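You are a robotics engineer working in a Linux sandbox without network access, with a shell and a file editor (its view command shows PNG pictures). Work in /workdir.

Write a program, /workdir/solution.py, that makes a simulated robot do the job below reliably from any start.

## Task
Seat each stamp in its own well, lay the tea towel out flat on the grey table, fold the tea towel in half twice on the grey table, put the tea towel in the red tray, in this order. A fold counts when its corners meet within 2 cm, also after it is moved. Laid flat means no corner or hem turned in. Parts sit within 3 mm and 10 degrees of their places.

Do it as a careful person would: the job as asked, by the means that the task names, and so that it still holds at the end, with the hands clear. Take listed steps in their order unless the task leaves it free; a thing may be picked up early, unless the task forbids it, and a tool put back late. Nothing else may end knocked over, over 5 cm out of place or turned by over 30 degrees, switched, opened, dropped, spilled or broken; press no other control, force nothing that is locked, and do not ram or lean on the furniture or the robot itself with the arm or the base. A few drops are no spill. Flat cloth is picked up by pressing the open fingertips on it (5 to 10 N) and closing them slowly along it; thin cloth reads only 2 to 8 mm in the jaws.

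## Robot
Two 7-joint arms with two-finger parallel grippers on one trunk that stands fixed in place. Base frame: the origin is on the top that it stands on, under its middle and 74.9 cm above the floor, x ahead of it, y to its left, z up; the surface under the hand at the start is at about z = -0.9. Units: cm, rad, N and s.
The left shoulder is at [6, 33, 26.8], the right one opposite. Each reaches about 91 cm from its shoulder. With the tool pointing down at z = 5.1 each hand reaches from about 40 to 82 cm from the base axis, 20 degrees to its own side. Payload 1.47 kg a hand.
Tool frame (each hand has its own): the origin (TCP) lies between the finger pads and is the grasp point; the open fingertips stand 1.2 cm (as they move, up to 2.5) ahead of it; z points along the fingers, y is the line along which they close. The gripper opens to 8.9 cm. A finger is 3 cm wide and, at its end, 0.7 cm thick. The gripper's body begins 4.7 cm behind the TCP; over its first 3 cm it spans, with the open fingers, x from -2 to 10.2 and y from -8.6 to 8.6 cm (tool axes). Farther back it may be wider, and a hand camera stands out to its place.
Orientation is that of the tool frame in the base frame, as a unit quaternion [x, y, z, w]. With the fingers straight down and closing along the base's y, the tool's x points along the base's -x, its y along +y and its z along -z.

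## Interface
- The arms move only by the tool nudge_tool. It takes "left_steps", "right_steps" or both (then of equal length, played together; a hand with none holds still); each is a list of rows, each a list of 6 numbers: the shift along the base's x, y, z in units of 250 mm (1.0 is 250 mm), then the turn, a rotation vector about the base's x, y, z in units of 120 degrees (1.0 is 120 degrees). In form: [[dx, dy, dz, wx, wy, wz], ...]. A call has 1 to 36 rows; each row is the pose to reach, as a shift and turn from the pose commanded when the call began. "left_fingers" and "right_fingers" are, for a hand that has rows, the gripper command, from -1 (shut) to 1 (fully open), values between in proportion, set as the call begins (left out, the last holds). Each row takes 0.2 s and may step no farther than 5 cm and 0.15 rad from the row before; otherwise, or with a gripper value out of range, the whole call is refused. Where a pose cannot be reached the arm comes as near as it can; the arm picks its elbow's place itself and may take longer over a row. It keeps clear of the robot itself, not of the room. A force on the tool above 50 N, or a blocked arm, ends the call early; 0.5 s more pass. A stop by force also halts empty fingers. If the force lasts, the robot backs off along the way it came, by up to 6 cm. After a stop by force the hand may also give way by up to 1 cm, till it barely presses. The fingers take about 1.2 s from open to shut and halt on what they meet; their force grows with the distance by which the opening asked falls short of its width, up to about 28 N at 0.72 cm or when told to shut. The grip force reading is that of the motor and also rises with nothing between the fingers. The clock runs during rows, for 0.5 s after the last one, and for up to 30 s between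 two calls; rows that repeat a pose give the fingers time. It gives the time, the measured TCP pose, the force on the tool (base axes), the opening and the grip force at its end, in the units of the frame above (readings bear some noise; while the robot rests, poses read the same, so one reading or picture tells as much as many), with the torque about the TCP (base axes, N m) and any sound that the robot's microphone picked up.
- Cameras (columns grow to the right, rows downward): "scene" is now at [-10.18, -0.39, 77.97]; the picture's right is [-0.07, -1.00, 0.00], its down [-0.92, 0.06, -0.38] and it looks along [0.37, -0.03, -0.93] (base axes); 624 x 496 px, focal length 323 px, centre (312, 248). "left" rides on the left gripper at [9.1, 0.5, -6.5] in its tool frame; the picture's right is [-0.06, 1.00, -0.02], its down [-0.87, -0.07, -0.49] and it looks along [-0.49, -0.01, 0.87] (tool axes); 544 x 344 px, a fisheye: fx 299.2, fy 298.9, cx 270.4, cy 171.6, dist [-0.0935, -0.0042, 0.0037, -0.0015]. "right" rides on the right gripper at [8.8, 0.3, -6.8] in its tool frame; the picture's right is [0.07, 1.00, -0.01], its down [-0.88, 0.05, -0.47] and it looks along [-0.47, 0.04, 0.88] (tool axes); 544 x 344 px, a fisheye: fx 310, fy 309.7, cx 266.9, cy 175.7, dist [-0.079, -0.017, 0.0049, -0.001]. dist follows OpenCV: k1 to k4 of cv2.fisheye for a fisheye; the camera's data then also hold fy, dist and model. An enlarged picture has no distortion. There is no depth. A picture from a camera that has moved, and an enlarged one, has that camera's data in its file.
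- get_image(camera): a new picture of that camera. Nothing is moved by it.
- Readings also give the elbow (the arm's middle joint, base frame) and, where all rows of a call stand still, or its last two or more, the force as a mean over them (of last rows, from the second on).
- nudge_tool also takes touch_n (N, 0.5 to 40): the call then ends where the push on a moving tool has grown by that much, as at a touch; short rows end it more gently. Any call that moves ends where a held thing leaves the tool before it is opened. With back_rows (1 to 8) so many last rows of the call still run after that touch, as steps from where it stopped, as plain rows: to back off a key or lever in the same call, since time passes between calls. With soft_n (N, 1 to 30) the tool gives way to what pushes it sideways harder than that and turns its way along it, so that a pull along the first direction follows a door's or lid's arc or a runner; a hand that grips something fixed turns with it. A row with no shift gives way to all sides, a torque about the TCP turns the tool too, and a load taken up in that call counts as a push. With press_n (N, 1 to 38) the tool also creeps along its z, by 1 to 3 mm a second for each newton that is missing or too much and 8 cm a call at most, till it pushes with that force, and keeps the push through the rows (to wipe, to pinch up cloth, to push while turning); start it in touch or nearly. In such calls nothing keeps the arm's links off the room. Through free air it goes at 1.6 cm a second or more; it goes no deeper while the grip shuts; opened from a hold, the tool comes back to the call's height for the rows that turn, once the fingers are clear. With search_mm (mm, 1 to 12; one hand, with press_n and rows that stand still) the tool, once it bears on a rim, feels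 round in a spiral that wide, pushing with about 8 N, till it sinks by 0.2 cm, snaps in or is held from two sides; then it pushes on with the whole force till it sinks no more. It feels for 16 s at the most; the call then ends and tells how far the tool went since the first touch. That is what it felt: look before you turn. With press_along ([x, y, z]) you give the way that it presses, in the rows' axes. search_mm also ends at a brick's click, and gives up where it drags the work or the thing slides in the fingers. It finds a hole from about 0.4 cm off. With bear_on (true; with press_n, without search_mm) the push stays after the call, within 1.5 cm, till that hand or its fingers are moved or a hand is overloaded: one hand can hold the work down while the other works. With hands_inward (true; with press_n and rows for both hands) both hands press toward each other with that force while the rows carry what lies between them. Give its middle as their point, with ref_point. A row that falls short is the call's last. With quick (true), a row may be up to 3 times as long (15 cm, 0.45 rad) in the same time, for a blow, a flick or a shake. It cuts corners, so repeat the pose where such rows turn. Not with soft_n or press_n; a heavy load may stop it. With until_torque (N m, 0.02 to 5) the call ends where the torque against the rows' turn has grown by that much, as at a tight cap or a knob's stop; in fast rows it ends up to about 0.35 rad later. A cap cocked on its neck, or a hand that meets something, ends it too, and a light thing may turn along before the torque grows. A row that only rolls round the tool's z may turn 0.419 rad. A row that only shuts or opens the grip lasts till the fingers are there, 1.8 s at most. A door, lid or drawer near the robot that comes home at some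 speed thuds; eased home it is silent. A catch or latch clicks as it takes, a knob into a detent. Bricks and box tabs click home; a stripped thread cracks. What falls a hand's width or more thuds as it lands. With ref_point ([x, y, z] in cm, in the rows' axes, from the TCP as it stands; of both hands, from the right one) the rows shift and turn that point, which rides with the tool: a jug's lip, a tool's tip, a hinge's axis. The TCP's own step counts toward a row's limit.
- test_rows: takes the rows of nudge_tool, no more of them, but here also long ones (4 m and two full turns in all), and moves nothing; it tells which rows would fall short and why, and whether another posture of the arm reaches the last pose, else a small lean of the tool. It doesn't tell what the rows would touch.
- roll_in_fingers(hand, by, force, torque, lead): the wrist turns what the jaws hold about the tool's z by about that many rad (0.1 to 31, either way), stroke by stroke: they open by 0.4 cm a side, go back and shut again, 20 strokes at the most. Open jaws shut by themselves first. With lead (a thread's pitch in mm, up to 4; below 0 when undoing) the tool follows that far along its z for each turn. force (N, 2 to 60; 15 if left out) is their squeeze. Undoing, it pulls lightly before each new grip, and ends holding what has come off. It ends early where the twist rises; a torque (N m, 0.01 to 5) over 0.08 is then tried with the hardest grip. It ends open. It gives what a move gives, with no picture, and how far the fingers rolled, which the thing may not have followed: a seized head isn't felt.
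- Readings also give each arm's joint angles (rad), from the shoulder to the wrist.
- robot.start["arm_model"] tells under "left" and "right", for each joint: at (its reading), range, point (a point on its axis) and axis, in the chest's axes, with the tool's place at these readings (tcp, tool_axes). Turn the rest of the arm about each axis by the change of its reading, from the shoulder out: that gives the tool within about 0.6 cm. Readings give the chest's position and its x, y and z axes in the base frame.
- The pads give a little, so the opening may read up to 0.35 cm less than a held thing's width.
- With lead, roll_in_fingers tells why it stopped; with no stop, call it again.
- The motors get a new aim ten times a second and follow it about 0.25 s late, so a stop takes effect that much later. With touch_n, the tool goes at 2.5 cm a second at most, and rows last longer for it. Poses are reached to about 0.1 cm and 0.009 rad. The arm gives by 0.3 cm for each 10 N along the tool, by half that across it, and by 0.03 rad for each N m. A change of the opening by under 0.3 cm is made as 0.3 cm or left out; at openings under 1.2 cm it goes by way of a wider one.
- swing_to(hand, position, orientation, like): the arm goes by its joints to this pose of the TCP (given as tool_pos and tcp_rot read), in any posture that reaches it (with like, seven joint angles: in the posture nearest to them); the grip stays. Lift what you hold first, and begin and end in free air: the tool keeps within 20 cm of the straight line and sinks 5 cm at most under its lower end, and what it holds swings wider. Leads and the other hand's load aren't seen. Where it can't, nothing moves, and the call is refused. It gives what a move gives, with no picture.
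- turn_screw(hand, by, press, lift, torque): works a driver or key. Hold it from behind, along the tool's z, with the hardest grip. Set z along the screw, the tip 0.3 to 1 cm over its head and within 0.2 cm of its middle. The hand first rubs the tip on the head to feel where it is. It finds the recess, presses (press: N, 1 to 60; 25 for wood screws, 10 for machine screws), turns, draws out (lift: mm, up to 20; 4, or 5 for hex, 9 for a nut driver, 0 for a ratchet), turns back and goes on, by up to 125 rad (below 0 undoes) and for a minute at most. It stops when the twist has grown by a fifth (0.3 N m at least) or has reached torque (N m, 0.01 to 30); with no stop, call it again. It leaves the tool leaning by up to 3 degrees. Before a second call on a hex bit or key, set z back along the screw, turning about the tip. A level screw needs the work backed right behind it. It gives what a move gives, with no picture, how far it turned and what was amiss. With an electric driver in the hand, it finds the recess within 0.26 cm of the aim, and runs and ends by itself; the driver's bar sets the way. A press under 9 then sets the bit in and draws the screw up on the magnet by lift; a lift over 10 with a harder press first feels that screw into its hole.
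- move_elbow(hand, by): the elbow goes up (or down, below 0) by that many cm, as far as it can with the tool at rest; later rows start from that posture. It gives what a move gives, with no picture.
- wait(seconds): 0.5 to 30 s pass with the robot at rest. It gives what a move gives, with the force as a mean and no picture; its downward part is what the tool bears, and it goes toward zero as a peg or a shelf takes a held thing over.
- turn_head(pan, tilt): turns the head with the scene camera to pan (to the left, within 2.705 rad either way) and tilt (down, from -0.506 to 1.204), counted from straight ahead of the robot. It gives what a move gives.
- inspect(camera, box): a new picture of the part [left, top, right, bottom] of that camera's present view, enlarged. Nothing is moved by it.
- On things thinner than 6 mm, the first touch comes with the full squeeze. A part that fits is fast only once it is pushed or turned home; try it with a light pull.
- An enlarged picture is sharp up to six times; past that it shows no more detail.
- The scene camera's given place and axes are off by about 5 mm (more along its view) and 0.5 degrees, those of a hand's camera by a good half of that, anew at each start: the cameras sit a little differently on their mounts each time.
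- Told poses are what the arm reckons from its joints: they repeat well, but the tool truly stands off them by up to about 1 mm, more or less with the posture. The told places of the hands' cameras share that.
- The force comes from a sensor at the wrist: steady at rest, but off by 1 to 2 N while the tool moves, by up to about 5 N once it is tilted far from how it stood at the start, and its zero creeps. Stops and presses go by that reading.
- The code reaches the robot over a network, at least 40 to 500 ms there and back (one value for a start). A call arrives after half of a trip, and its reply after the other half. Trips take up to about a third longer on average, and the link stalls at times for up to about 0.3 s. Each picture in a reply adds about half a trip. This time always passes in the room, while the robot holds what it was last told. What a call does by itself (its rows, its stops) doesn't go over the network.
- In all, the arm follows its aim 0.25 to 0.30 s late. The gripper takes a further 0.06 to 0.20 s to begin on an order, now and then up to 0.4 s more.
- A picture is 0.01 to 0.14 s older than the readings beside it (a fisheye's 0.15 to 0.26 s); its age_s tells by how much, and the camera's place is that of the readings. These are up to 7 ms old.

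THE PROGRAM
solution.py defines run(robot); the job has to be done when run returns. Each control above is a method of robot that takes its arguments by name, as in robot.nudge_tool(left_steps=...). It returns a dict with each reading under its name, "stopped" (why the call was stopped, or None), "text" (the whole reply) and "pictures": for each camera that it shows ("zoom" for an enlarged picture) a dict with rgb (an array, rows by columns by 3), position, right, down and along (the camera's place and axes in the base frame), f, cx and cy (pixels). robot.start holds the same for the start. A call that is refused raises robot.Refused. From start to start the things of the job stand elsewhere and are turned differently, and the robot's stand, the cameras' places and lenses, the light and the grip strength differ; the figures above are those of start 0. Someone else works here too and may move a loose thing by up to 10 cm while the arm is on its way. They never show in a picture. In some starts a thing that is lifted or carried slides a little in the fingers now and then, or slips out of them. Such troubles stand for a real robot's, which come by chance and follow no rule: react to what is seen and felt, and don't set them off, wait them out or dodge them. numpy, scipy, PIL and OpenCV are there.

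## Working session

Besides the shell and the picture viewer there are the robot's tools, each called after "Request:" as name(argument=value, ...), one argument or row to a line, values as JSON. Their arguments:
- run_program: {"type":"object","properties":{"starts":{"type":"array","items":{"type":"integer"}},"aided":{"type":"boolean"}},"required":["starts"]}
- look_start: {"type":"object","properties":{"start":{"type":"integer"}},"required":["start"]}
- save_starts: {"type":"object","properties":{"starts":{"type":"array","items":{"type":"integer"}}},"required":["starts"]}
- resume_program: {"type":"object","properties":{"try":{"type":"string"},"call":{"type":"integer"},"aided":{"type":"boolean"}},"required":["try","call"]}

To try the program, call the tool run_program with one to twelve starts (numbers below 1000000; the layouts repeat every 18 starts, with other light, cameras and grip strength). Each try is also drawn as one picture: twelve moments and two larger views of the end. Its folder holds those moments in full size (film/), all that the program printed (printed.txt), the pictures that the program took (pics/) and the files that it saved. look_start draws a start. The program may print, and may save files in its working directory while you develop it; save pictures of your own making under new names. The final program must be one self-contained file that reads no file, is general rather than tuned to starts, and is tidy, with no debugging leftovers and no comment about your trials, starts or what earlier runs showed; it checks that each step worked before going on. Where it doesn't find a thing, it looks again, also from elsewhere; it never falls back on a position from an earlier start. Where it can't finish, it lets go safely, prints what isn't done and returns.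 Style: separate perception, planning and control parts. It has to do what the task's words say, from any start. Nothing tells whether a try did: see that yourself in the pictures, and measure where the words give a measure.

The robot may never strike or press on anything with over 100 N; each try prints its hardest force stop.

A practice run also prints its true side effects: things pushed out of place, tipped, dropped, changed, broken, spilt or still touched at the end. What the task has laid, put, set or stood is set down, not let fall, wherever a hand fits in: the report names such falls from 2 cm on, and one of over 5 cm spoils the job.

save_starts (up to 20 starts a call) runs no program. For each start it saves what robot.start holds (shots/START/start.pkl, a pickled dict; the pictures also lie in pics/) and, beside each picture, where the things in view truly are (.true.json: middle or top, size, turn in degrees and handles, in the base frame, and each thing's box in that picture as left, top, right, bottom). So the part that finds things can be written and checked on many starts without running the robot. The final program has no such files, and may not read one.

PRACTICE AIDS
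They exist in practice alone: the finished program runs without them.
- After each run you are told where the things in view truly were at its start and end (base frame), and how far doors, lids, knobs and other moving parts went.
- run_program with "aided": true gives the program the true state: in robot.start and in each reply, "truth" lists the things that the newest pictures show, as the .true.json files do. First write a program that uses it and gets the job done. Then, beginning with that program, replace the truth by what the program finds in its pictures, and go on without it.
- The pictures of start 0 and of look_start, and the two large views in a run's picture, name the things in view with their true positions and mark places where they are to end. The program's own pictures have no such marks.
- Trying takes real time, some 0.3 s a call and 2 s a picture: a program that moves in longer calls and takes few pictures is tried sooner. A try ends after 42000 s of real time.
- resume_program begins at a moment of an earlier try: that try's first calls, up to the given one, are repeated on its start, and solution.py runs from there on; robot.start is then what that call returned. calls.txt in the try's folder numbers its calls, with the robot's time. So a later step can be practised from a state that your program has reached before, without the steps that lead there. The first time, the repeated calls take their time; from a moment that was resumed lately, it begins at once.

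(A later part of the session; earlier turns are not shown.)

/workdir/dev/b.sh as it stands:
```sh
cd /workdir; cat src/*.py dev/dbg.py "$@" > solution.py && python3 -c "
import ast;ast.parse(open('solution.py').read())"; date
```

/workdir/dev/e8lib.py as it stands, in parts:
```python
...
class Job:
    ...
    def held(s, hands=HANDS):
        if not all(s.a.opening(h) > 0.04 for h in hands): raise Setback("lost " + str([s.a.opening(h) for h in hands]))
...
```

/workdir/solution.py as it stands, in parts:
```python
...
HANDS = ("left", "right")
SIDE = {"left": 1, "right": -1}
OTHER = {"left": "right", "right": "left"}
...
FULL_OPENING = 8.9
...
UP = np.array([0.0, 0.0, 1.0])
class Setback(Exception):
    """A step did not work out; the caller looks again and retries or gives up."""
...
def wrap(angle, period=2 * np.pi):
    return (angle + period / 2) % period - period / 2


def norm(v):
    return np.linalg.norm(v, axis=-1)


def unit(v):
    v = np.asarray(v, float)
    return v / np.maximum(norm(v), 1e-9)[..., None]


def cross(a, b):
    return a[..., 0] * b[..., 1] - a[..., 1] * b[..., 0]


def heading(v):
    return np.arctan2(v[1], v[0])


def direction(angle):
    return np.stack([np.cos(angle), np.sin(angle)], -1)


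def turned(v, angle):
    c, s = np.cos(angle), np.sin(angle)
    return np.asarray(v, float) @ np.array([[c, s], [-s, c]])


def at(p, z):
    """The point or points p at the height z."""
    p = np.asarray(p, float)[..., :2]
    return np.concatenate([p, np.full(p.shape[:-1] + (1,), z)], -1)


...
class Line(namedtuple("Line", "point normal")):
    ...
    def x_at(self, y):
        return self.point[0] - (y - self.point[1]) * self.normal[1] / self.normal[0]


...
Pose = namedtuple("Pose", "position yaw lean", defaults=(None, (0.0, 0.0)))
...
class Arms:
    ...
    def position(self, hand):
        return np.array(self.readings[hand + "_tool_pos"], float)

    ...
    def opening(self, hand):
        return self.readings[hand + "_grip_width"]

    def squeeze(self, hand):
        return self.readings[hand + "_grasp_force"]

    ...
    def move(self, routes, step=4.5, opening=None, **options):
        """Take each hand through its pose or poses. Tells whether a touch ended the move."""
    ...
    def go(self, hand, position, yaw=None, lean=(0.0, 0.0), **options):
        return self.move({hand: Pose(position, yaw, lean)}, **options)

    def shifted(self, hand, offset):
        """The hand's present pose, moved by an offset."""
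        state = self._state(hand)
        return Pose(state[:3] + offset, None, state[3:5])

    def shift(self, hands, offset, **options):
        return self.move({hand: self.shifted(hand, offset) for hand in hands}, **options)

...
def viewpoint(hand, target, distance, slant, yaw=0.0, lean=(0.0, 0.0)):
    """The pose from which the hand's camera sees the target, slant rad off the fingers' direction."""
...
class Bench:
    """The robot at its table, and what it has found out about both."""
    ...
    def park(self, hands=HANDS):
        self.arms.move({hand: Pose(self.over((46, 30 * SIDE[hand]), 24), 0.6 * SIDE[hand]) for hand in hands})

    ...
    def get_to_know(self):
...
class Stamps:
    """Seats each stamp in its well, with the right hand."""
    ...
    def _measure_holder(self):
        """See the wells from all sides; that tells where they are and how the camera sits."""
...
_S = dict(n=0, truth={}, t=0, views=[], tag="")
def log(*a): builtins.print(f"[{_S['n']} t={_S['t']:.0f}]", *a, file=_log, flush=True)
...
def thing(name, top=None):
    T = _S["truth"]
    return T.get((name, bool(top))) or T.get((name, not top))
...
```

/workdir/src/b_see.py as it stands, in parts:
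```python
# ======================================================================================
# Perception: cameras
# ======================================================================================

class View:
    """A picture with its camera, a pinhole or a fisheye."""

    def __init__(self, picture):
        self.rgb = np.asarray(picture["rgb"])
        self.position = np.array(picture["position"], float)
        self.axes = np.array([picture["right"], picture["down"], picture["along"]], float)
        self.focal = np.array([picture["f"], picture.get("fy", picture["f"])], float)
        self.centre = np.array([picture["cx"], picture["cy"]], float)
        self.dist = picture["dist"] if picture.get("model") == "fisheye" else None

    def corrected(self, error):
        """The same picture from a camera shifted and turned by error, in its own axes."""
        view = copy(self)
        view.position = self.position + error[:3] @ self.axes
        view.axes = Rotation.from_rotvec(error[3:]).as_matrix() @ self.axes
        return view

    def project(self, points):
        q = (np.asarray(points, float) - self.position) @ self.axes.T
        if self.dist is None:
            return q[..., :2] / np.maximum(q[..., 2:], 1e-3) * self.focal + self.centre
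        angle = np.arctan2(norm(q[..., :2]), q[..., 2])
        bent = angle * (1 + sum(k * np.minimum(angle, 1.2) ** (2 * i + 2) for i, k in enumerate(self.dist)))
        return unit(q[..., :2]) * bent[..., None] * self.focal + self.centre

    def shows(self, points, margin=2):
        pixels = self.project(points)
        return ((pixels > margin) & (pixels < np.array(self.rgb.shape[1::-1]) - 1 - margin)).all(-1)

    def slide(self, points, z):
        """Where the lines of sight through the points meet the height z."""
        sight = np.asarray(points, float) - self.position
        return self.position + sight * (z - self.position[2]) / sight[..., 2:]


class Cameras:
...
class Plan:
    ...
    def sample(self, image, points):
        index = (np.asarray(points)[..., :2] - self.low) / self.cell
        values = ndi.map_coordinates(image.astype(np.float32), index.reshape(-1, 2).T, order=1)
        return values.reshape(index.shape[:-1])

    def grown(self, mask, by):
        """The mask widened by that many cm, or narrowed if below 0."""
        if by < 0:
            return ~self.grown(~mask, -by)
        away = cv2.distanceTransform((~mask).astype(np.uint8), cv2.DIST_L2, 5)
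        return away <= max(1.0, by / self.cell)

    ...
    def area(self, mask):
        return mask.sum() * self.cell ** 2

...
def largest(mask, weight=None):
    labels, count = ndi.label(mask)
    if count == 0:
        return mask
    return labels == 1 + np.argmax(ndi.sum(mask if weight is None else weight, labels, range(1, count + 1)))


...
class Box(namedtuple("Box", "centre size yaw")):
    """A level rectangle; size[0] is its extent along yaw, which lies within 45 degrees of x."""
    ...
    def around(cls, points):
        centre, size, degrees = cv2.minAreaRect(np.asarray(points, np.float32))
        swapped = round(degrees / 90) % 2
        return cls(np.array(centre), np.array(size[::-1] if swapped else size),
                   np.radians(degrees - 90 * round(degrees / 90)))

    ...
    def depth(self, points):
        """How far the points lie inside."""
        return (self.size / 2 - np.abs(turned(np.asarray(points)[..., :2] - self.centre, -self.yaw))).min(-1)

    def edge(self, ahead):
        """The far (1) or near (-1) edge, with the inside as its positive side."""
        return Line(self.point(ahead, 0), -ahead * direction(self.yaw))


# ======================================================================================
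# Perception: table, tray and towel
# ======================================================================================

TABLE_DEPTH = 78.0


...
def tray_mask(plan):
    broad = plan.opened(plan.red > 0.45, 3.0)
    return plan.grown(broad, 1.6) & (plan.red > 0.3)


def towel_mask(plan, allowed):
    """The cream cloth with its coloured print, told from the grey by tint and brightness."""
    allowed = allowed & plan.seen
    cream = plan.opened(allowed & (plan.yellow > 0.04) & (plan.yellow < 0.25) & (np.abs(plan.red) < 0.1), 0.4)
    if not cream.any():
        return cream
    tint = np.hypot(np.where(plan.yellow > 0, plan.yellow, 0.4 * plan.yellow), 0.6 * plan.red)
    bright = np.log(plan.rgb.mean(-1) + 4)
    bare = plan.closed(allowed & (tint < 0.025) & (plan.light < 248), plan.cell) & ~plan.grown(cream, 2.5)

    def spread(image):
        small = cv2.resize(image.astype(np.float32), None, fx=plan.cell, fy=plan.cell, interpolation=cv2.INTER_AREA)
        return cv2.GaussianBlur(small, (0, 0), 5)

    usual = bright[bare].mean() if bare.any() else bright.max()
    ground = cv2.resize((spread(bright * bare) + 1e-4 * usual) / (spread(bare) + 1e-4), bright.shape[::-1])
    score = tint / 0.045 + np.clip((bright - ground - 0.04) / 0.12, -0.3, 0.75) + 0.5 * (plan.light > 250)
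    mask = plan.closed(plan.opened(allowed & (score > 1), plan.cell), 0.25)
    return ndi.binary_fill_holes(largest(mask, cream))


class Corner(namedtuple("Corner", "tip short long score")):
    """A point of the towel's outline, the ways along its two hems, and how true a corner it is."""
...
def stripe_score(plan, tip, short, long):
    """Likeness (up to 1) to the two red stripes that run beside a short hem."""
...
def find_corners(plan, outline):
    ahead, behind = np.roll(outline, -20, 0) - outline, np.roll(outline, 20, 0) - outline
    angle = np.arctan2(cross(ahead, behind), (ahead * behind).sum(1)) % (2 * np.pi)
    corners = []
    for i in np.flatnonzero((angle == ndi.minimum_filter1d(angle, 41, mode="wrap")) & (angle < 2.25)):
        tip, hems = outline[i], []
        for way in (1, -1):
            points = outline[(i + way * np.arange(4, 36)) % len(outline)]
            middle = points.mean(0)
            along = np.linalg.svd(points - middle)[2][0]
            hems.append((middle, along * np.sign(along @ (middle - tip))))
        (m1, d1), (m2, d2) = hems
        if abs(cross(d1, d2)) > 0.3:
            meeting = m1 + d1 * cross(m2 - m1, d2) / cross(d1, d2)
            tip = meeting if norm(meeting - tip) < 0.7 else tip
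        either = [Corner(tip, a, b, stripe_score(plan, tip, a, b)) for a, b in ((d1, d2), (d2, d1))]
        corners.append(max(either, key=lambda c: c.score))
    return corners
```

View /workdir/out/m.png

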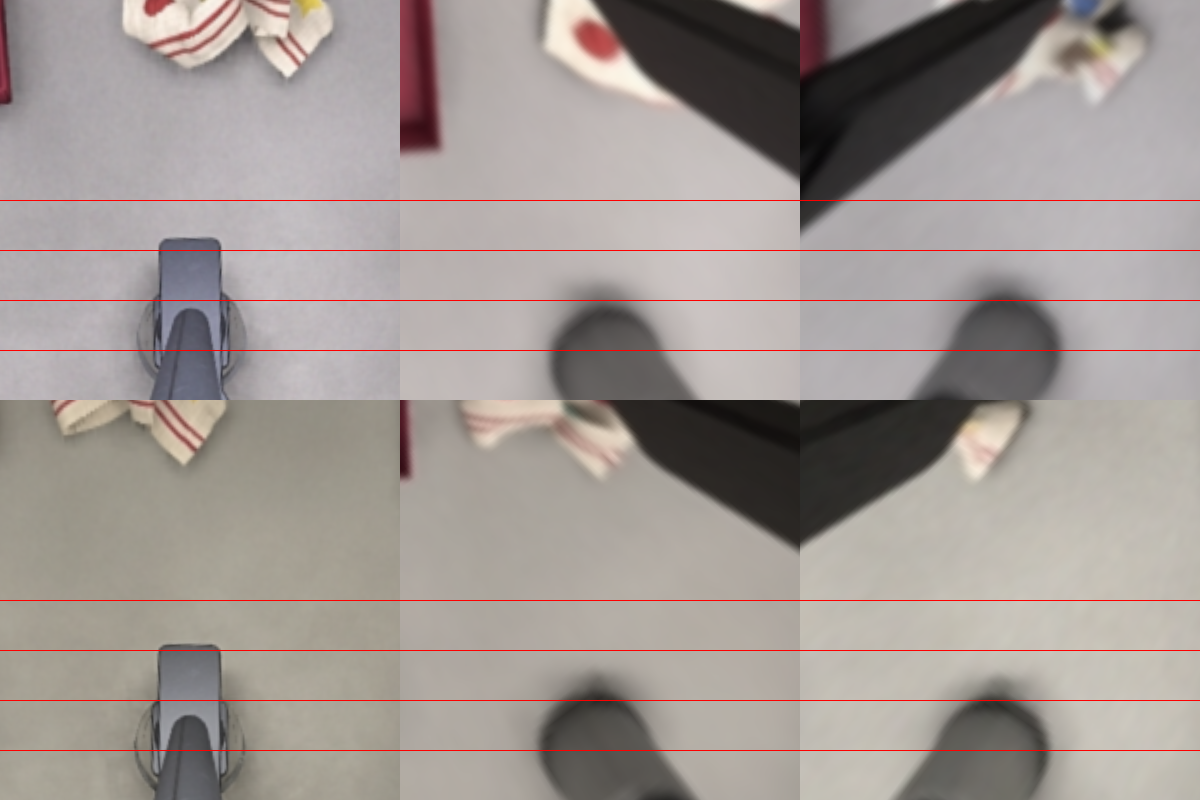

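```bash
cd /workdir && python3 - <<'E'
p='/workdir/src/b_see.py'; s=open(p).read()
i=s.index('def towel_mask'); towel=s[i:]; s=s[:i]
s=s.replace('# Perception: table, tray and towel','# Perception: table and tray').replace('TABLE_DEPTH = 78.0\n','TABLE_DEPTH = 79.0\nTRAY_HEIGHT = 2.9\n')
s+='''def find_tray(plan):
    """The tray's outline, or None: where both its floor and its rim can be."""
    red = largest(tray_mask(plan))
    red &= plan.sample(red, plan.view.slide(at(plan.xy, plan.z + TRAY_HEIGHT), plan.z)) > 0.5
    if plan.area(red) < 300:
        return None
    box = Box.around(plan.xy[red])
    return box if 19.5 < box.size.min() < 28 and 25 < box.size.max() < 34 else None


'''
open(p,'w').write(s)
open('/workdir/src/d_towel.py','w').write('''# ======================================================================================
# Perception: the towel
# ======================================================================================

TOWEL_LENGTH, TOWEL_WIDTH = 42.5, 31.0


'''+towel+'''class Sheet(namedtuple("Sheet", "corners gaps dent")):
    """The towel lying flat or folded.

    corners are where its straightened edges meet: far left, near left, near right, far right.
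    gaps tell how far the cloth stays short of each, dent how far an edge strays from its line.
    """

    def point(self, ahead, left):
        """The point at those fractions (-1 to 1) of the way from the middle to the edges."""
        weights = [(1 + ahead * a) * (1 + left * b) / 4 for a, b in ((1, 1), (-1, 1), (-1, -1), (1, -1))]
        return weights @ self.corners

    @property
    def sides(self):
        """The lengths of the left, near, right and far edge."""
        return norm(self.corners - np.roll(self.corners, -1, 0))

    @property
    def size(self):
        return self.sides.reshape(2, 2).mean(0)

    @property
    def skew(self):
        """By how much the diagonal from the far left corner is the longer one."""
        return norm(self.corners[0] - self.corners[2]) - norm(self.corners[1] - self.corners[3])


def fit_sheet(outline):
    corners = Box.around(outline).corners()
    for _ in range(2):
        marks = [norm(outline - corner).argmin() for corner in corners]
        lines, dent = [], 0.0
        for first, last in zip(marks, np.roll(marks, -1)):
            points = outline[(first + np.int32(np.linspace(0.1, 0.9, 100) * ((last - first) % len(outline)))) % len(outline)]
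            along, middle = cv2.fitLine(points.astype(np.float32), cv2.DIST_HUBER, 0.3, 0.01, 0.001).reshape(2, 2)
            lines.append((middle, along))
            dent = max(dent, np.abs(cross(points - middle, along)).max())
        corners = np.array([meeting(lines[i - 1], lines[i], corners[i]) for i in range(4)])
    return Sheet(corners, norm(outline - corners[:, None]).min(1), dent)


def meeting(one, other, otherwise):
    """Where two lines, each a point and a direction, cross if they do so clearly."""
    (p, u), (q, v) = one, other
    return p + u * cross(q - p, v) / cross(u, v) if abs(cross(u, v)) > 0.3 else otherwise


''')
p='/workdir/src/d_towel.py'; s=open(p).read()
s=s.replace('''        (m1, d1), (m2, d2) = hems
        if abs(cross(d1, d2)) > 0.3:
            meeting = m1 + d1 * cross(m2 - m1, d2) / cross(d1, d2)
            tip = meeting if norm(meeting - tip) < 0.7 else tip
        either = [Corner(tip, a, b, stripe_score(plan, tip, a, b)) for a, b in ((d1, d2), (d2, d1))]
''','''        sharp = meeting(*hems, tip)
        tip = sharp if norm(sharp - tip) < 0.7 else tip
        either = [Corner(tip, a, b, stripe_score(plan, tip, a, b)) for (_, a), (_, b) in (hems, hems[::-1])]
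''')
open(p,'w').write(s)

open('/workdir/src/g_plan.py','w').write('''def open_hem(corners):
    """The two corners of a short hem that lies open and faces the robot, or None."""
    true = [corner for corner in corners if corner.score > 0.7 and corner.long[0] > 0.3]
    hems = [(a, b) for a in true for b in true
            if (a.hand, b.hand) == HANDS and 20 < (b.tip - a.tip) @ a.short and norm(b.tip - a.tip) < TOWEL_WIDTH + 3]
    return max(hems, key=lambda hem: hem[0].score + hem[1].score, default=None)


def loose_end(outline, corners, held):
    """The end of the trailing towel that lies farthest from the hand that holds it."""
    tip = outline[norm(outline - held[:2]).argmax()]
    true = [corner for corner in corners if corner.score > 0.8 and norm(corner.tip - tip) < 5]
    inward = unit(outline[norm(outline - tip) < 6].mean(0) - tip)
    return max(true, key=lambda corner: corner.score, default=Corner(tip, turned(inward, 0.7), turned(inward, -0.7), 0.0))


def partner(corners, hand, held):
    """The free corner that shares its short hem with the one in the hand, or None."""
    fitting = [corner for corner in corners
               if corner.score > 0.82 and corner.hand != hand and 10 < norm(corner.tip - held[:2]) < TOWEL_WIDTH]
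    return min(fitting, key=lambda corner: norm(corner.tip - held[:2]), default=None)


def mirror_line(these, those):
    """The middle and the heading of the fold that brings these corners nearest to those, on its right."""
    middle = (these.mean(0) + those.mean(0)) / 2
    product = (((these - middle) @ (1, 1j)) * ((those - middle) @ (1, 1j))).sum()
    rough = heading(those.mean(0) - these.mean(0)) + np.pi / 2
    return middle, rough + wrap(np.angle(product) / 2 - rough, np.pi)


''')

open('/workdir/src/i_towel.py','w').write('''# ======================================================================================
# The job: the tray and the towel
# ======================================================================================

PINCH_OPENING = 4.5
CORNER_INSET = 3.15   # a corner is pinched this far in from its tip
EDGE_INSET = 2.1


class Tray:
    """Slides the tray out of the towel's way and back, with the left hand."""

    HAND = "left"

    def __init__(self, bench):
        self.bench, self.arms = bench, bench.arms
        self.home = None

    def find(self):
        self.bench.park()
        for camera, target in (("scene", (42, 30)), (self.HAND, (42, 36)), (self.HAND, (42, 20))):
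            target = self.bench.over(target, 0)
            if camera in HANDS:
                self.arms.move({camera: viewpoint(camera, target, 46, 0.36)}, opening=FULL_OPENING)
            box = find_tray(self.bench.cameras.plan(camera, target, np.array([27, 34]), 0.2))
            if box:
                return box
        raise Setback("the tray was not found")

    def make_room(self, up_to):
        self.home = self.find()
        lacking = up_to - self.home.corners()[:, 1].min()
        self._slide(self.home._replace(centre=self.home.centre + (0, max(lacking, 0))), self.home)

    def put_back(self):
        return self._slide(self.home, self.find())

    def _slide(self, goal, box):
        """Take the tray by its right wall and slide it to the goal. Gives where it then stands."""
        arms, hand, over = self.arms, self.HAND, self.bench.over
        for _ in range(4):
            if norm(goal.corners() - box.corners()).max() < 2:
                return box
            with suppress(Setback):
                arms.move({hand: [Pose(over(box.point(0, -0.97), z), box.yaw) for z in (12, 6.5)]}, opening=5)
                if not arms.shift([hand], -2.6 * UP, step=0.5, touch_n=5):
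                    arms.stay([hand], 0)
                    arms.go(hand, over(goal._replace(size=box.size).point(0, -0.97), 3.9), goal.yaw, step=2)
            arms.stay([hand], 4)
            arms.shift([hand], 10 * UP)
            box = self.find()
        raise Setback("the tray does not slide")


class Towel:
    """Ways to see and to handle the towel, in a lane between the board and the tray."""

    def __init__(self, bench):
        self.bench, self.arms, self.cameras, self.over = bench, bench.arms, bench.cameras, bench.over
        self.lane = max(bench.board.corners()[:, 1].max() + TOWEL_WIDTH / 2 + 4, 0.0)
        self.edge = min(bench.table.edge(1).x_at(self.lane + side * TOWEL_WIDTH / 2) for side in (-1, 1))

    def outline(self, plan):
        allowed = (self.bench.table.depth(plan.xy) > 1) & (self.bench.board.depth(plan.xy) < 0.5)
        mask = towel_mask(plan, allowed & ~plan.grown(tray_mask(plan), 0.45))
        if plan.area(mask) < 8:
            raise Setback("the towel is not in sight")
        return plan.outline(mask)

    def look(self, camera="scene"):
        plan = self.cameras.plan(camera, self.over((37, self.lane + 2), 0), np.array([29, 31]), 0.125)
        outline = self.outline(plan)
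        return outline, find_corners(plan, outline)

    def measure(self, middle):
        """See the flat or folded towel from straight above, with the camera that was calibrated."""
        self.bench.park(["left"])
        target = self.over(middle, 0.2)
        self.arms.move({"right": viewpoint("right", target, 48, 0.36, np.pi / 2, (0, 0.36))}, opening=FULL_OPENING)
        return fit_sheet(self.outline(self.cameras.plan("right", target, np.array([27, 23]), 0.1)))

    def pair(self, middle, height, span, across=np.pi / 2, yaws=(0.0, 0.0), lean=(0.0, 0.0)):
        """Poses for both hands; across is the heading from the right to the left one, and yaws count from it."""
        return {hand: Pose(self.over(middle + SIDE[hand] * span / 2 * direction(across), height), across + yaw, lean)
                for hand, yaw in zip(HANDS, yaws)}

    def through(self, *pairs, **options):
        return self.arms.move({hand: [pair[hand] for pair in pairs] for hand in HANDS}, **options)

    def holds(self, hand):
        return hand in self.arms.gripping and self.arms.opening(hand) > 0.04

    def check(self, hands=HANDS):
        if not all(self.holds(hand) for hand in hands):
            raise Setback("the towel is not in the fingers")

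    def carry(self, *pairs, step=3.0):
        self.through(*pairs, step=step)
        self.check()

    def pinch(self, hands):
        """Press the open fingertips on the cloth, close them along it and lift. Tells whether it is held."""
        arms = self.arms
        arms.stay(hands, rows=3, press_n=10)
        arms.stay(hands, 1.25, press_n=10)
        arms.stay(hands, 0.5)
        with suppress(Setback):
            arms.shift(hands, 0.3 * UP, opening=0)
            arms.stay(hands, 0, rows=2)
            arms.shift(hands, 1.5 * UP, step=1)
        return all(self.holds(hand) for hand in hands)

    def unpinch(self, hands):
        """Open the fingers while they press, which draws the pinched ridge flat again."""
        self.arms.stay(hands, rows=2, press_n=5)
        self.arms.stay(hands, 3.0, press_n=5)
        self.arms.stay(hands, 6.0, rows=2, press_n=5)

    def set_down(self, hand):
        """Lay what the hand holds down in the lane."""
        place = np.clip(self.arms.position(hand)[:2], (22, self.lane - 13), (self.edge - 10, self.lane + 13))
        with suppress(Setback):
            self.arms.go(hand, self.over(place, 4.0), step=3)
            self.unpinch([hand])
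        self.arms.stay([hand], 6.0)
        self.arms.shift([hand], 10 * UP, step=3)

    def let_go(self):
        """Put down whatever is held and park the hands."""
        for hand in sorted(HANDS, key=self.holds):
            if self.holds(hand):
                self.set_down(hand)
            else:
                self.arms.stay([hand], PINCH_OPENING)
                self.arms.shift([hand], max(0.0, 14 - self.arms.position(hand)[2]) * UP)
            self.bench.park([hand])


class Spreading(Towel):
    """Lays the towel out flat: by the two corners of a short hem it is drawn over the table's edge."""

    def run(self):
        """Gives the flat towel's outline."""
        for _ in range(6):
            with suppress(Setback):
                self._take_short_hem()
                self._lay_down(self._stretch())
                return self._smooth()
            self.let_go()
        raise Setback("the towel does not lie flat")

    def _abreast(self, x, height, span, inward, lean=0.0):
        """Both hands on either side of the lane, their cameras turned inward by that angle."""
        yaws = (-np.pi / 2 - inward, -np.pi / 2 + inward)
        return self.pair(np.array([x, self.lane]), height, span, yaws=yaws, lean=(lean, 0.0))

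    def _take_short_hem(self):
        outline, corners = self.look()
        hem = open_hem(corners)
        if hem and cv2.contourArea(outline.astype(np.float32)) > 0.65 * TOWEL_LENGTH * TOWEL_WIDTH:
            for corner in hem:
                self._take(corner.hand, corner)
            return
        first = max(corners, key=lambda corner: min(corner.score, 0.88) - 0.001 * corner.tip[0],
                    default=loose_end(outline, [], np.array([self.edge, self.lane])))
        hand = first.hand
        self._take(hand, first)
        for _ in range(2):
            self._trail(hand)
            if first.score < 0.75:
                break
            self._fan_out(hand)
            second = partner(self.look()[1], hand, self.arms.position(hand))
            if second:
                self._take(OTHER[hand], second)
                return
        raise Setback("no short hem was found")

    def _take(self, hand, corner, inset=CORNER_INSET):
        """Look at the corner from close by and pinch it."""
        def pose(height):
            return Pose(self.over(corner.tip - inset * corner.outward, height), heading(-corner.outward))

        for _ in range(3):
            self.arms.move({hand: pose(13)}, opening=PINCH_OPENING)
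            if corner.score > 0.7:
                plan = self.cameras.plan(hand, self.over(corner.tip, 0.1), 10, 0.08)
                near = [seen for seen in find_corners(plan, self.outline(plan)) if norm(seen.tip - corner.tip) < 2.5]
                if not near:
                    raise Setback("the corner has moved")
                corner = max(near, key=lambda seen: seen.score)
            self.arms.move({hand: pose(3.1)}, step=3)
            if self.pinch([hand]):
                return
        raise Setback("the towel cannot be pinched")

    def _trail(self, hand):
        """Let the towel hang from its corner and trail it along the lane."""
        side = SIDE[hand]
        self.arms.move({hand: [Pose(self.over((26, self.lane), 25)),
                               Pose(self.over((18, self.lane - 4 * side), 55), -2.0 * side)]}, step=4)
        self.arms.stay([hand], rows=3)
        self.check([hand])
        self.arms.go(hand, self.over((58, self.lane + 12 * side), 22), -2.2 * side, step=3)
        self.check([hand])

    def _fan_out(self, hand):
        """Lift the far end too and drag the towel broadside on, so that its free corners trail."""
        other = OTHER[hand]
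        self._take(other, loose_end(*self.look(), self.arms.position(hand)), inset=5.0)
        span = min(self.arms.span() + 1, 42)
        self._bring_abreast(34, 38, np.pi / 2, -0.2)
        self.carry(self._abreast(25, 38, span, np.pi / 2, -0.45))
        self.arms.stay(HANDS, rows=3)
        self.carry(self._abreast(36, 26, span, np.pi / 2, -0.3), self._abreast(self.edge - 4, 12, span, np.pi / 2), step=2.5)
        self.set_down(other)
        self.bench.park([other])

    def _bring_abreast(self, x, height, inward, lean=0.0):
        """Raise both hands and swing them round to the sides of the lane."""
        self.arms.move({hand: Pose(self.over(self.arms.position(hand), 16)) for hand in HANDS}, step=3.5)
        left, right = (self.arms.position(hand)[:2] for hand in HANDS)
        span, middle = max(norm(left - right), 22), ((left + right) / 2 + (x + 8, self.lane)) / 2
        across = np.pi / 2 + wrap(heading(left - right) - np.pi / 2) / 2
        halfway = self.pair(middle, (16 + height) / 2, span, across, (-np.pi / 2 - inward, -np.pi / 2 + inward))
        self.carry(halfway, self._abreast(x, height, span, inward, lean), step=3.5)

    def _stretch(self):
        """Draw the held hem taut, which also tells whether it is a short one."""
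        self._bring_abreast(46, 45, 0.6)
        taut = self.through(self._abreast(46, 45, TOWEL_WIDTH + 1, 0.6), step=0.3, touch_n=2.5)
        self.check()
        if not taut or self.arms.span() < TOWEL_WIDTH - 7:
            raise Setback("this is not a short hem")
        return self.arms.span() - 0.7

    def _lay_down(self, span):
        def hold(x, height, lean=0.0):
            return self._abreast(x, height, span, np.pi / 4, lean)

        end = self.edge - TOWEL_LENGTH
        self.carry(hold(self.edge + 1, 44, 0.3), hold(self.edge + 1, 38, 0.3), step=2)
        self.carry(hold(end + 13, 11), hold(end - 1.5, 6), hold(end + 0.5, 3.2), step=2.2)
        self.unpinch(HANDS)
        self.arms.shift(HANDS, np.array([-2.0, 0, 0]), step=0.5, press_n=4)
        self.arms.shift(HANDS, 6 * UP, step=3)
        self.through(self._abreast(34, 20, 34, 0.0))

    def _smooth(self):
        """Stroke the wrinkles out, pull the towel square, and see that nothing is turned in."""
        sheet = self.measure((self.edge - TOWEL_LENGTH / 2 - 3.5, self.lane))
        if np.abs(sheet.size / (TOWEL_LENGTH, TOWEL_WIDTH) - 1).max() > 0.15:
            raise Setback("the towel did not open")
        for ahead in (0.86, 0.3, -0.3, -0.86):
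            self._pull(sheet.point(ahead, 0.88), sheet.point(ahead, -0.88), 1.3)
        for attempt in range(4):
            self.through(self._abreast(36, 16, 36, 0.0))
            sheet = self.measure(sheet.point(0, 0))
            if abs(sheet.skew) < 0.9 or attempt == 3:
                break
            ahead = -0.88 * np.sign(sheet.skew)
            self._pull(sheet.point(ahead, 0.86), sheet.point(-ahead, -0.86), 0.3 + 0.3 * abs(sheet.skew))
        if sheet.gaps.max() > 3 or sheet.dent > 2:
            raise Setback("a corner or a hem is turned in")
        return sheet

    def _pull(self, left, right, by):
        """Press the fingertips on two points of the towel and slide them apart."""
        arms, points = self.arms, dict(zip(HANDS, (left, right)))
        arms.move({hand: [Pose(self.over(points[hand], z), -0.3 * SIDE[hand]) for z in (6.5, 3.0)] for hand in HANDS},
                  step=3.5, opening=1.5)
        arms.stay(HANDS, rows=2, press_n=4)
        arms.move({hand: arms.shifted(hand, at(SIDE[hand] * by * unit(left - right), 0)) for hand in HANDS},
                  step=0.4, press_n=4)
        arms.shift(HANDS, 4 * UP)


class Folding(Towel):
    """Folds the towel: it is lifted by both ends of the fold's line and laid down with its halves together."""

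    def first_fold(self, flat):
        middle, across = mirror_line(flat.corners[[1, 2]], flat.corners[[0, 3]])
        span = flat.size[1] - 2 * EDGE_INSET
        self._pinch_line(middle, span, across, (0.0, 0.0), 3.1)
        self.carry(self.pair(middle, 26, span, across), self.pair(np.array([38, self.lane - 16]), 26, span, 0.0))
        self.arms.stay(HANDS, rows=3)
        way = ((-14, 22.5), (-5, 18), (10, 4.5), (11.5, 3.3))
        self.carry(*[self.pair(np.array([38, self.lane + y]), z, span, 0.0) for y, z in way], step=2)
        self.arms.stay(HANDS, 3.0)
        self.arms.shift(HANDS, np.array([0, 3.0, 0]), step=1)
        self.arms.shift(HANDS, 9 * UP)
        return self.measure((38, self.lane + 3))

    def second_fold(self, half):
        middle, across = mirror_line(half.corners[[1, 2]], half.corners[[0, 3]])
        span, back_to_back = 17.0, (0.0, -np.pi)
        middle = middle + (0.3, 0.0)
        self._pinch_line(middle, span, across, back_to_back, 3.3)
        start = np.array([50, self.lane - 6])
        self.carry(self.pair(middle, 20, span, across, back_to_back), self.pair(start, 20, span, yaws=back_to_back))
        way = ((2, 17), (9, 13.5), (19, 4.8), (20.5, 3.6))
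        self.carry(*[self.pair(start - (x, 0), z, span, yaws=back_to_back) for x, z in way], step=2)
        self.arms.stay(HANDS, 2.5)
        self.arms.shift(HANDS, 9 * UP, step=2)
        return self.measure(start - (14, 0))

    def _pinch_line(self, middle, span, across, yaws, height):
        self.through(self.pair(middle, 14, span + 6, across, yaws), opening=PINCH_OPENING)
        self.through(*[self.pair(middle, z, span, across, yaws) for z in (6, height)], step=3)
        self.pinch(HANDS)
        self.check()

    def put_in(self, tray, packet):
        """Take the packet by its standing fold and lay it along the tray."""
        arms, hand = self.arms, "left"
        along = packet.corners[2] - packet.corners[1]
        grip = packet.point(-1, 0) + 1.3 * turned(unit(along), np.pi / 2)
        arms.move({hand: [Pose(self.over(grip, z), heading(along)) for z in (12, 3.7)]}, opening=PINCH_OPENING)
        arms.stay([hand], 0)
        self.check([hand])
        arms.move({hand: [Pose(self.over(grip + (x, 0), z)) for x, z in ((4, 12), (12, 22))]}, step=3)
        end = min(7.3, tray.size[1] / 2 - 3.6)
        way = [Pose(self.over(tray.centre + turned((0, y - end), tray.yaw), z), tray.yaw)
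               for y, z in ((15.5, 22), (14, 17.4), (8.5, 13.9), (1.5, 5.2), (0, 4.0))]
        arms.move({hand: way[0]}, step=3)
        self.check([hand])
        arms.move({hand: way[1:]}, step=2)
        arms.stay([hand], 2.3)
        arms.shift([hand], 9 * UP, step=2)
        self.bench.park()


''')
E
cat > dev/e13.py <<'E'
def wrap_log(cls, name, after=None):
    f = getattr(cls, name)
    def g(self, *a, **k):
        _S["tag"] = name; r = f(self, *a, **k)
        if after: after(self, r, *a)
        return r
    setattr(cls, name, g)
def corners_log(tag):
    t = thing("tea towel")
    if t:
        C = np.array(t["own_corners"]); log("  TRUE", tag, C.tolist(), t["lies_open"], t["top_z"], "d01 d32 d03 d12 d02 d13", [round(float(norm(C[i] - C[j])), 1) for i, j in ((0, 1), (3, 2), (0, 3), (1, 2), (0, 2), (1, 3))])
def _l(s, r, *a): log("LOOK", round(cv2.contourArea(r[0].astype(np.float32))), [(c.tip.round(1).tolist(), round(float(c.score), 2), c.hand[0]) for c in r[1] if c.score > 0.5]); corners_log("")
wrap_log(Towel, "look", _l)
def _m(s, r, *a): log("SHEET", r.corners.round(1).tolist(), "sides", r.sides, "skew", round(r.skew, 2), "gaps", r.gaps, "dent", round(r.dent, 2)); corners_log("")
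wrap_log(Towel, "measure", _m)
wrap_log(Towel, "pinch", lambda s, r, hands: log("PINCH", r, [(h[0], s.arms.position(h).round(1).tolist(), s.arms.opening(h), s.arms.squeeze(h)) for h in hands]))
wrap_log(Spreading, "_stretch", lambda s, r: log("SPAN", r))
wrap_log(Tray, "find", lambda s, r: log("TRAY", r.centre, r.size, round(np.degrees(r.yaw), 1)))
E
cat > dev/e14.py <<'E'
def quick_start(robot):
    b = Bench(robot); b.get_to_know(); Stamps(b)._measure_holder(); return b
def run(robot):
    b = quick_start(robot); sp = Spreading(b); tray = Tray(b); log("lane", sp.lane, sp.edge, b.z, b.cameras.errors["right"].tolist())
    tray.make_room(sp.lane + 23)
    flat = sp.run(); log("FLAT")
    f = Folding(b); half = f.first_fold(flat); log("FOLD1"); packet = f.second_fold(half); log("FOLD2")
    box = tray.put_back()
    s0 = b.arms.stay
    def stay(hands, opening=None, **k):
        b.cameras.look("left", b.over(b.arms.position("left"), 0), 9); s0(hands, opening, **k)
    b.arms.stay = stay
    f.put_in(box, packet); b.cameras.look("scene", b.over(box.centre, 0), 18); corners_log("end")
E
sh dev/b.sh dev/e13.py dev/e14.py; python3 -m pyflakes solution.py 2>&1 | head
```

```text
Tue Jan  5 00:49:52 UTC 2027
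python3.13: No module named pyflakes
```

Request:
run_program(
  starts=[0,2,3,5,8,11,13],
  aided=true,
)

```text
start 0: the program crashed; ended at 248 s after 158 calls; force stops 0; side effects: gift tray was pushed out of place; picture: runs/021_start0/film.png
truly, at the start (base frame, cm): yellow star stamp middle [43.3, -37.0, 1.5], turned -107.0 degrees; green triangle stamp middle [55.4, -27.8, 0.9], turned 21.0 degrees; red round stamp middle [46.7, -48.6, 1.5], turned -44.0 degrees; blue square stamp middle [51.2, -38.5, 1.5], turned 173.0 degrees; teal hexagon stamp middle [43.4, -27.2, 1.2], turned -131.0 degrees; pink heart stamp middle [43.1, -43.0, 1.5], turned -142.0 degrees; tea towel middle [33.8, -5.0, 1.4], its own corners [[20.1, -6.8, -0.8], [34.8, -9.8, -0.8], [43.3, 0.2, -0.8], [29.3, -6.7, 5.5]], 21% lying open; grey table top [21.6, -2.6, -0.9], turned -93.0 degrees; red tray top [43.3, 22.5, -0.5], turned -76.0 degrees; grey project board middle [39.6, -37.8, -0.4], turned 75.0 degrees; wooden stamp holder middle [33.4, -36.2, 0.4], turned 75.0 degrees; red tray middle [43.3, 22.5, 0.6], turned 104.0 degrees
truly, at the end (base frame, cm): yellow star stamp middle [43.3, -37.0, 1.5], turned -107.0 degrees; green triangle stamp middle [55.4, -27.8, 0.9], turned 21.0 degrees; red round stamp middle [46.7, -48.6, 1.5], turned -44.0 degrees; blue square stamp middle [51.2, -38.5, 1.5], turned 173.0 degrees; teal hexagon stamp middle [43.4, -27.2, 1.2], turned -131.0 degrees; pink heart stamp middle [43.1, -43.0, 1.5], turned -142.0 degrees; tea towel middle [52.7, 1.3, -0.3], its own corners [[51.5, -15.9, 0.2], [40.4, 11.2, -0.4], [51.5, 18.2, 0.1], [42.0, -5.0, -0.8]], 35% lying open; grey table top [21.6, -2.6, -0.9], turned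 -93.0 degrees; red tray top [43.3, 37.6, -0.5], turned -75.0 degrees; red tray middle [43.3, 37.6, 0.6], turned 105.0 degrees; grey project board middle [39.6, -37.8, -0.4], turned 75.0 degrees; wooden stamp holder middle [33.4, -36.2, 0.4], turned 75.0 degrees
Traceback (most recent call last):
  File "solution.py", line 1622, in run
    flat = sp.run(); log("FLAT")
  File "solution.py", line 1362, in run
    raise Setback("the towel does not lie flat")
<run_path>.Setback: the towel does not lie flat

start 2: the program crashed; ended at 530 s after 327 calls; force stops 0; side effects: gift tray was pushed out of place; picture: runs/021_start2/film.png
truly, at the start (base frame, cm): yellow star stamp middle [49.7, -34.0, 2.2], turned 21.0 degrees; green triangle stamp middle [58.6, -19.7, 1.9], turned 123.0 degrees; red round stamp middle [49.4, -40.4, 2.2], turned -21.0 degrees; blue square stamp middle [57.6, -31.6, 2.2], turned -57.0 degrees; teal hexagon stamp middle [51.3, -19.8, 1.9], turned -162.0 degrees; pink heart stamp middle [59.4, -39.6, 2.2], turned 71.0 degrees; tea towel middle [39.2, 2.0, 1.4], its own corners [[27.4, -6.5, -0.3], [43.1, -2.3, -0.3], [45.6, 11.1, -0.3], [32.5, 9.3, -0.1]], 27% lying open; grey table top [21.4, 0.0, -0.4], turned -84.0 degrees; red tray top [35.9, 33.0, 0.0], turned -75.0 degrees; wooden stamp holder middle [37.9, -35.3, 0.9], turned 105.0 degrees; grey project board middle [44.7, -33.5, 0.1], turned 105.0 degrees; red tray middle [35.9, 33.0, 1.0], turned 105.0 degrees
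truly, at the end (base frame, cm): yellow star stamp middle [49.7, -34.0, 2.2], turned 21.0 degrees; green triangle stamp middle [58.6, -19.7, 1.9], turned 123.0 degrees; red round stamp middle [49.4, -40.4, 2.2], turned -21.0 degrees; blue square stamp middle [57.6, -31.6, 2.2], turned -57.0 degrees; teal hexagon stamp middle [51.3, -19.8, 1.9], turned -162.0 degrees; pink heart stamp middle [59.4, -39.6, 2.2], turned 71.0 degrees; tea towel middle [33.9, -0.8, 0.0], its own corners [[55.3, -9.8, -0.1], [14.3, -15.8, 0.4], [12.8, 14.2, 0.1], [54.5, 14.2, 0.4]], 85% lying open; grey table top [21.4, 0.0, -0.4], turned -84.0 degrees; red tray top [35.9, 38.3, 0.0], turned -75.0 degrees; wooden stamp holder middle [37.9, -35.3, 0.9], turned 105.0 degrees; red tray middle [35.9, 38.3, 1.0], turned 105.0 degrees; grey project board middle [44.7, -33.5, 0.1], turned 105.0 degrees
Traceback (most recent call last):
  File "solution.py", line 1622, in run
    flat = sp.run(); log("FLAT")
  File "solution.py", line 1361, in run
    self.let_go()
    ~~~~~~~~~~~^^
  File "solution.py", line 1347, in let_go
    self.arms.shift([hand], max(0.0, 14 - self.arms.position(hand)[2]) * UP)
    ~~~~~~~~~~~~~~~^^^^^^^^^^^^^^^^^^^^^^^^^^^^^^^^^^^^^^^^^^^^^^^^^^^^^^^^^
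  File "solution.py", line 286, in shift
    return self.move({hand: self.shifted(hand, offset) for hand in hands}, **options)
           ~~~~~~~~~^^^^^^^^^^^^^^^^^^^^^^^^^^^^^^^^^^^^^^^^^^^^^^^^^^^^^^^^^^^^^^^^^
  File "solution.py", line 1576, in _move
    s = _move0(self, routes, *a, **k)
  File "solution.py", line 260, in move
    self._mind_elbow(hand, rows[hand])
    ~~~~~~~~~~~~~~~~^^^^^^^^^^^^^^^^^^
  File "solution.py", line 250, in _mind_elbow
    raise Setback(f"the {hand} elbow has no room")
<run_path>.Setback: the right elbow has no room

start 3: the program crashed; ended at 515 s after 312 calls; force stops 2, the hardest at 62 N; side effects: gift tray was pushed out of place; picture: runs/021_start3/film.png
truly, at the start (base frame, cm): yellow star stamp middle [42.0, -31.4, 2.3], turned 24.0 degrees; green triangle stamp middle [45.5, -36.9, 2.3], turned -91.0 degrees; red round stamp middle [42.4, -50.4, 2.0], turned -88.0 degrees; blue square stamp middle [41.7, -42.7, 2.3], turned 169.0 degrees; teal hexagon stamp middle [51.8, -30.4, 2.3], turned -17.0 degrees; pink heart stamp middle [49.0, -47.4, 2.3], turned 177.0 degrees; tea towel middle [38.0, -3.7, 1.7], its own corners [[25.7, -9.8, -0.1], [41.3, -8.3, -0.1], [44.9, 5.1, -0.1], [31.4, 1.8, 0.3]], 26% lying open; grey table top [17.4, -5.0, -0.2], turned -89.0 degrees; red tray top [36.5, 29.9, 0.2], turned -86.0 degrees; grey project board middle [38.0, -38.6, 0.3], turned 89.0 degrees; wooden stamp holder middle [31.7, -38.5, 1.3], turned 89.0 degrees; red tray middle [36.5, 29.9, 1.3], turned 94.0 degrees
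truly, at the end (base frame, cm): yellow star stamp middle [42.0, -31.4, 2.3], turned 24.0 degrees; green triangle stamp middle [45.5, -36.9, 2.3], turned -91.0 degrees; red round stamp middle [42.4, -50.4, 2.0], turned -88.0 degrees; blue square stamp middle [41.7, -42.7, 2.3], turned 169.0 degrees; teal hexagon stamp middle [51.8, -30.4, 2.3], turned -17.0 degrees; pink heart stamp middle [49.0, -47.4, 2.3], turned 177.0 degrees; tea towel middle [47.6, 1.5, 1.5], its own corners [[46.0, 18.3, -0.1], [46.4, -10.3, -0.1], [47.8, -21.8, -0.1], [55.6, 9.2, -0.1]], 31% lying open; grey table top [17.4, -5.0, -0.2], turned -89.0 degrees; red tray top [36.3, 35.5, 0.2], turned -86.0 degrees; red tray middle [36.3, 35.5, 1.3], turned 94.0 degrees; grey project board middle [38.0, -38.6, 0.3], turned 89.0 degrees; wooden stamp holder middle [31.7, -38.5, 1.3], turned 89.0 degrees; dauber middle [42.8, 68.6, 2.5], turned -89.0 degrees
Traceback (most recent call last):
  File "solution.py", line 1622, in run
    flat = sp.run(); log("FLAT")
  File "solution.py", line 1362, in run
    raise Setback("the towel does not lie flat")
<run_path>.Setback: the towel does not lie flat

start 5: the program crashed; ended at 584 s after 351 calls; force stops 0; side effects: gift tray was pushed out of place; picture: runs/021_start5/film.png
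truly, at the start (base frame, cm): yellow star stamp middle [42.9, -33.9, 1.7], turned 98.0 degrees; green triangle stamp middle [46.4, -44.1, 1.7], turned -27.0 degrees; red round stamp middle [44.5, -38.9, 1.7], turned 155.0 degrees; blue square stamp middle [51.3, -44.1, 1.7], turned 30.0 degrees; teal hexagon stamp middle [52.2, -35.2, 1.7], turned 96.0 degrees; pink heart stamp middle [54.3, -46.7, 1.7], turned -57.0 degrees; tea towel middle [31.9, -6.5, 0.9], its own corners [[17.9, -12.1, -0.9], [33.5, -11.4, -0.8], [42.2, 0.8, -0.9], [24.5, -0.9, -0.7]], 26% lying open; grey table top [18.4, -6.3, -0.9], turned -90.0 degrees; red tray top [38.6, 23.5, -0.5], turned -103.0 degrees; wooden stamp holder middle [31.3, -43.0, 0.8], turned 105.0 degrees; grey project board middle [38.4, -41.1, -0.4], turned 105.0 degrees; red tray middle [38.6, 23.5, 0.6], turned 77.0 degrees
truly, at the end (base frame, cm): yellow star stamp middle [42.9, -33.9, 1.7], turned 98.0 degrees; green triangle stamp middle [46.4, -44.1, 1.7], turned -27.0 degrees; red round stamp middle [44.5, -38.9, 1.7], turned 155.0 degrees; blue square stamp middle [51.3, -44.1, 1.7], turned 30.0 degrees; teal hexagon stamp middle [52.2, -35.2, 1.7], turned 96.0 degrees; pink heart stamp middle [54.3, -46.7, 1.7], turned -57.0 degrees; tea towel middle [50.1, 2.7, 0.1], its own corners [[48.4, -16.2, 0.2], [39.7, 11.4, -0.8], [48.1, 20.6, 0.3], [45.1, -1.8, -0.8]], 28% lying open; grey table top [18.4, -6.3, -0.9], turned -90.0 degrees; red tray top [38.5, 37.6, -0.5], turned -103.0 degrees; red tray middle [38.5, 37.6, 0.6], turned 77.0 degrees; grey project board middle [38.4, -41.1, -0.4], turned 105.0 degrees; wooden stamp holder middle [31.3, -43.0, 0.8], turned 105.0 degrees; dauber middle [44.9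, 66.9, 1.7], turned -90.0 degrees
Traceback (most recent call last):
  File "solution.py", line 1622, in run
    flat = sp.run(); log("FLAT")
  File "solution.py", line 1362, in run
    raise Setback("the towel does not lie flat")
<run_path>.Setback: the towel does not lie flat

start 8: the program ran to its end; ended at 677 s after 386 calls; force stops 0; side effects: none; picture: runs/021_start8/film.png
truly, at the start (base frame, cm): yellow star stamp middle [42.7, -35.4, 2.4], turned 15.0 degrees; green triangle stamp middle [50.7, -36.9, 2.4], turned -59.0 degrees; red round stamp middle [40.7, -50.2, 2.4], turned 71.0 degrees; blue square stamp middle [52.8, -48.7, 2.4], turned -66.0 degrees; teal hexagon stamp middle [52.9, -41.2, 2.4], turned -31.0 degrees; pink heart stamp middle [42.9, -42.4, 2.4], turned 65.0 degrees; tea towel middle [35.5, -10.5, 1.9], its own corners [[22.3, -14.1, -0.1], [34.6, -16.2, 0.0], [44.3, -2.9, -0.1], [31.0, -3.8, 0.0]], 21% lying open; grey table top [21.2, -6.4, -0.2], turned -93.0 degrees; red tray top [42.2, 23.5, 0.2], turned -103.0 degrees; wooden stamp holder middle [32.5, -41.5, 1.5], turned 87.0 degrees; grey project board middle [39.6, -41.9, 0.3], turned 87.0 degrees; red tray middle [42.2, 23.5, 1.2], turned 77.0 degrees
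truly, at the end (base frame, cm): yellow star stamp middle [42.7, -35.4, 2.4], turned 15.0 degrees; green triangle stamp middle [50.7, -36.9, 2.4], turned -59.0 degrees; red round stamp middle [40.7, -50.2, 2.4], turned 71.0 degrees; blue square stamp middle [52.8, -48.7, 2.4], turned -66.0 degrees; teal hexagon stamp middle [52.9, -41.2, 2.4], turned -31.0 degrees; pink heart stamp middle [42.9, -42.4, 2.4], turned 65.0 degrees; tea towel middle [41.8, 20.5, 1.2], its own corners [[53.4, 26.0, 1.4], [52.5, 26.0, 1.3], [53.8, 23.8, 0.6], [52.5, 26.4, 0.3]], 25% lying open; grey table top [21.2, -6.4, -0.2], turned -93.0 degrees; red tray top [42.0, 22.7, 0.2], turned -102.0 degrees; red tray middle [42.0, 22.7, 1.2], turned 78.0 degrees; grey project board middle [39.6, -41.9, 0.3], turned 87.0 degrees; wooden stamp holder middle [32.5, -41.5, 1.5], turned 87.0 degrees; dauber middle [52.4, 64.9, 2.5], turned -93.0 degrees

start 11: the program crashed; ended at 462 s after 267 calls; force stops 0; side effects: gift tray was pushed out of place; picture: runs/021_start11/film.png
truly, at the start (base frame, cm): yellow star stamp middle [49.7, -28.1, 1.8], turned -87.0 degrees; green triangle stamp middle [57.1, -26.5, 1.2], turned -95.0 degrees; red round stamp middle [53.4, -33.3, 1.8], turned -140.0 degrees; blue square stamp middle [58.0, -39.8, 1.5], turned -6.0 degrees; teal hexagon stamp middle [45.0, -46.0, 1.8], turned -116.0 degrees; pink heart stamp middle [52.8, -46.5, 1.8], turned -138.0 degrees; tea towel middle [40.4, 1.9, 1.1], its own corners [[26.6, -3.9, -0.8], [42.4, -3.5, -0.8], [48.3, 9.5, -0.8], [38.3, 7.2, -0.8]], 24% lying open; grey table top [21.0, -2.4, -0.9], turned -89.0 degrees; red tray top [40.6, 27.5, -0.5], turned -88.0 degrees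; grey project board middle [40.6, -37.6, -0.4], turned 97.0 degrees; wooden stamp holder middle [33.3, -38.5, 0.7], turned 97.0 degrees; red tray middle [40.6, 27.5, 0.6], turned 92.0 degrees
truly, at the end (base frame, cm): yellow star stamp middle [49.7, -28.1, 1.8], turned -87.0 degrees; green triangle stamp middle [57.1, -26.5, 1.2], turned -95.0 degrees; red round stamp middle [53.4, -33.3, 1.8], turned -140.0 degrees; blue square stamp middle [58.0, -39.8, 1.5], turned -6.0 degrees; teal hexagon stamp middle [45.0, -46.0, 1.8], turned -116.0 degrees; pink heart stamp middle [52.8, -46.5, 1.8], turned -138.0 degrees; tea towel middle [43.9, -6.5, 0.4], its own corners [[32.9, -3.3, 0.1], [45.5, -15.2, 1.8], [56.2, -16.7, -0.8], [26.3, 2.4, -0.8]], 36% lying open; grey table top [21.0, -2.4, -0.9], turned -89.0 degrees; red tray top [40.5, 35.2, -0.5], turned -87.0 degrees; red tray middle [40.5, 35.2, 0.6], turned 93.0 degrees; grey project board middle [40.6, -37.6, -0.4], turned 97.0 degrees; wooden stamp holder middle [33.3, -38.5, 0.7], turned 97.0 degrees
Traceback (most recent call last):
  File "solution.py", line 1622, in run
    flat = sp.run(); log("FLAT")
  File "solution.py", line 1362, in run
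    raise Setback("the towel does not lie flat")
<run_path>.Setback: the towel does not lie flat

start 13: the program ran to its end; ended at 644 s after 352 calls; force stops 0; side effects: none; picture: runs/021_start13/film.png
truly, at the start (base frame, cm): yellow star stamp middle [49.1, -45.7, 1.8], turned 59.0 degrees; green triangle stamp middle [54.8, -34.2, 1.3], turned 81.0 degrees; red round stamp middle [42.9, -51.0, 1.7], turned -143.0 degrees; blue square stamp middle [47.1, -37.9, 1.8], turned 73.0 degrees; teal hexagon stamp middle [44.0, -32.1, 1.8], turned 153.0 degrees; pink heart stamp middle [42.3, -38.6, 1.8], turned 48.0 degrees; tea towel middle [35.1, -4.3, 1.5], its own corners [[21.5, -7.3, -0.6], [34.2, -10.3, -0.6], [43.0, 4.0, -0.6], [28.8, -4.9, 4.6]], 20% lying open; grey table top [21.9, -3.3, -0.7], turned -95.0 degrees; red tray top [45.7, 23.0, -0.3], turned -87.0 degrees; wooden stamp holder middle [30.3, -40.1, 0.6], turned 90.0 degrees; grey project board middle [37.4, -40.1, -0.2], turned 90.0 degrees; red tray middle [45.7, 23.0, 0.9], turned 93.0 degrees
truly, at the end (base frame, cm): yellow star stamp middle [49.1, -45.7, 1.8], turned 59.0 degrees; green triangle stamp middle [54.8, -34.2, 1.3], turned 81.0 degrees; red round stamp middle [42.9, -51.0, 1.7], turned -143.0 degrees; blue square stamp middle [47.1, -37.9, 1.8], turned 73.0 degrees; teal hexagon stamp middle [44.0, -32.1, 1.8], turned 153.0 degrees; pink heart stamp middle [42.3, -38.6, 1.8], turned 48.0 degrees; tea towel middle [45.0, 22.5, 0.9], its own corners [[49.6, 31.1, 0.3], [51.3, 30.3, -0.2], [53.4, 27.5, -0.2], [50.4, 26.7, -0.1]], 21% lying open; grey table top [21.9, -3.3, -0.7], turned -95.0 degrees; red tray top [45.7, 23.1, -0.3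], turned -87.0 degrees; red tray middle [45.7, 23.1, 0.9], turned 93.0 degrees; grey project board middle [37.4, -40.1, -0.2], turned 90.0 degrees; wooden stamp holder middle [30.3, -40.1, 0.6], turned 90.0 degrees; dauber middle [54.8, 67.3, 1.9], turned -95.0 degrees
```

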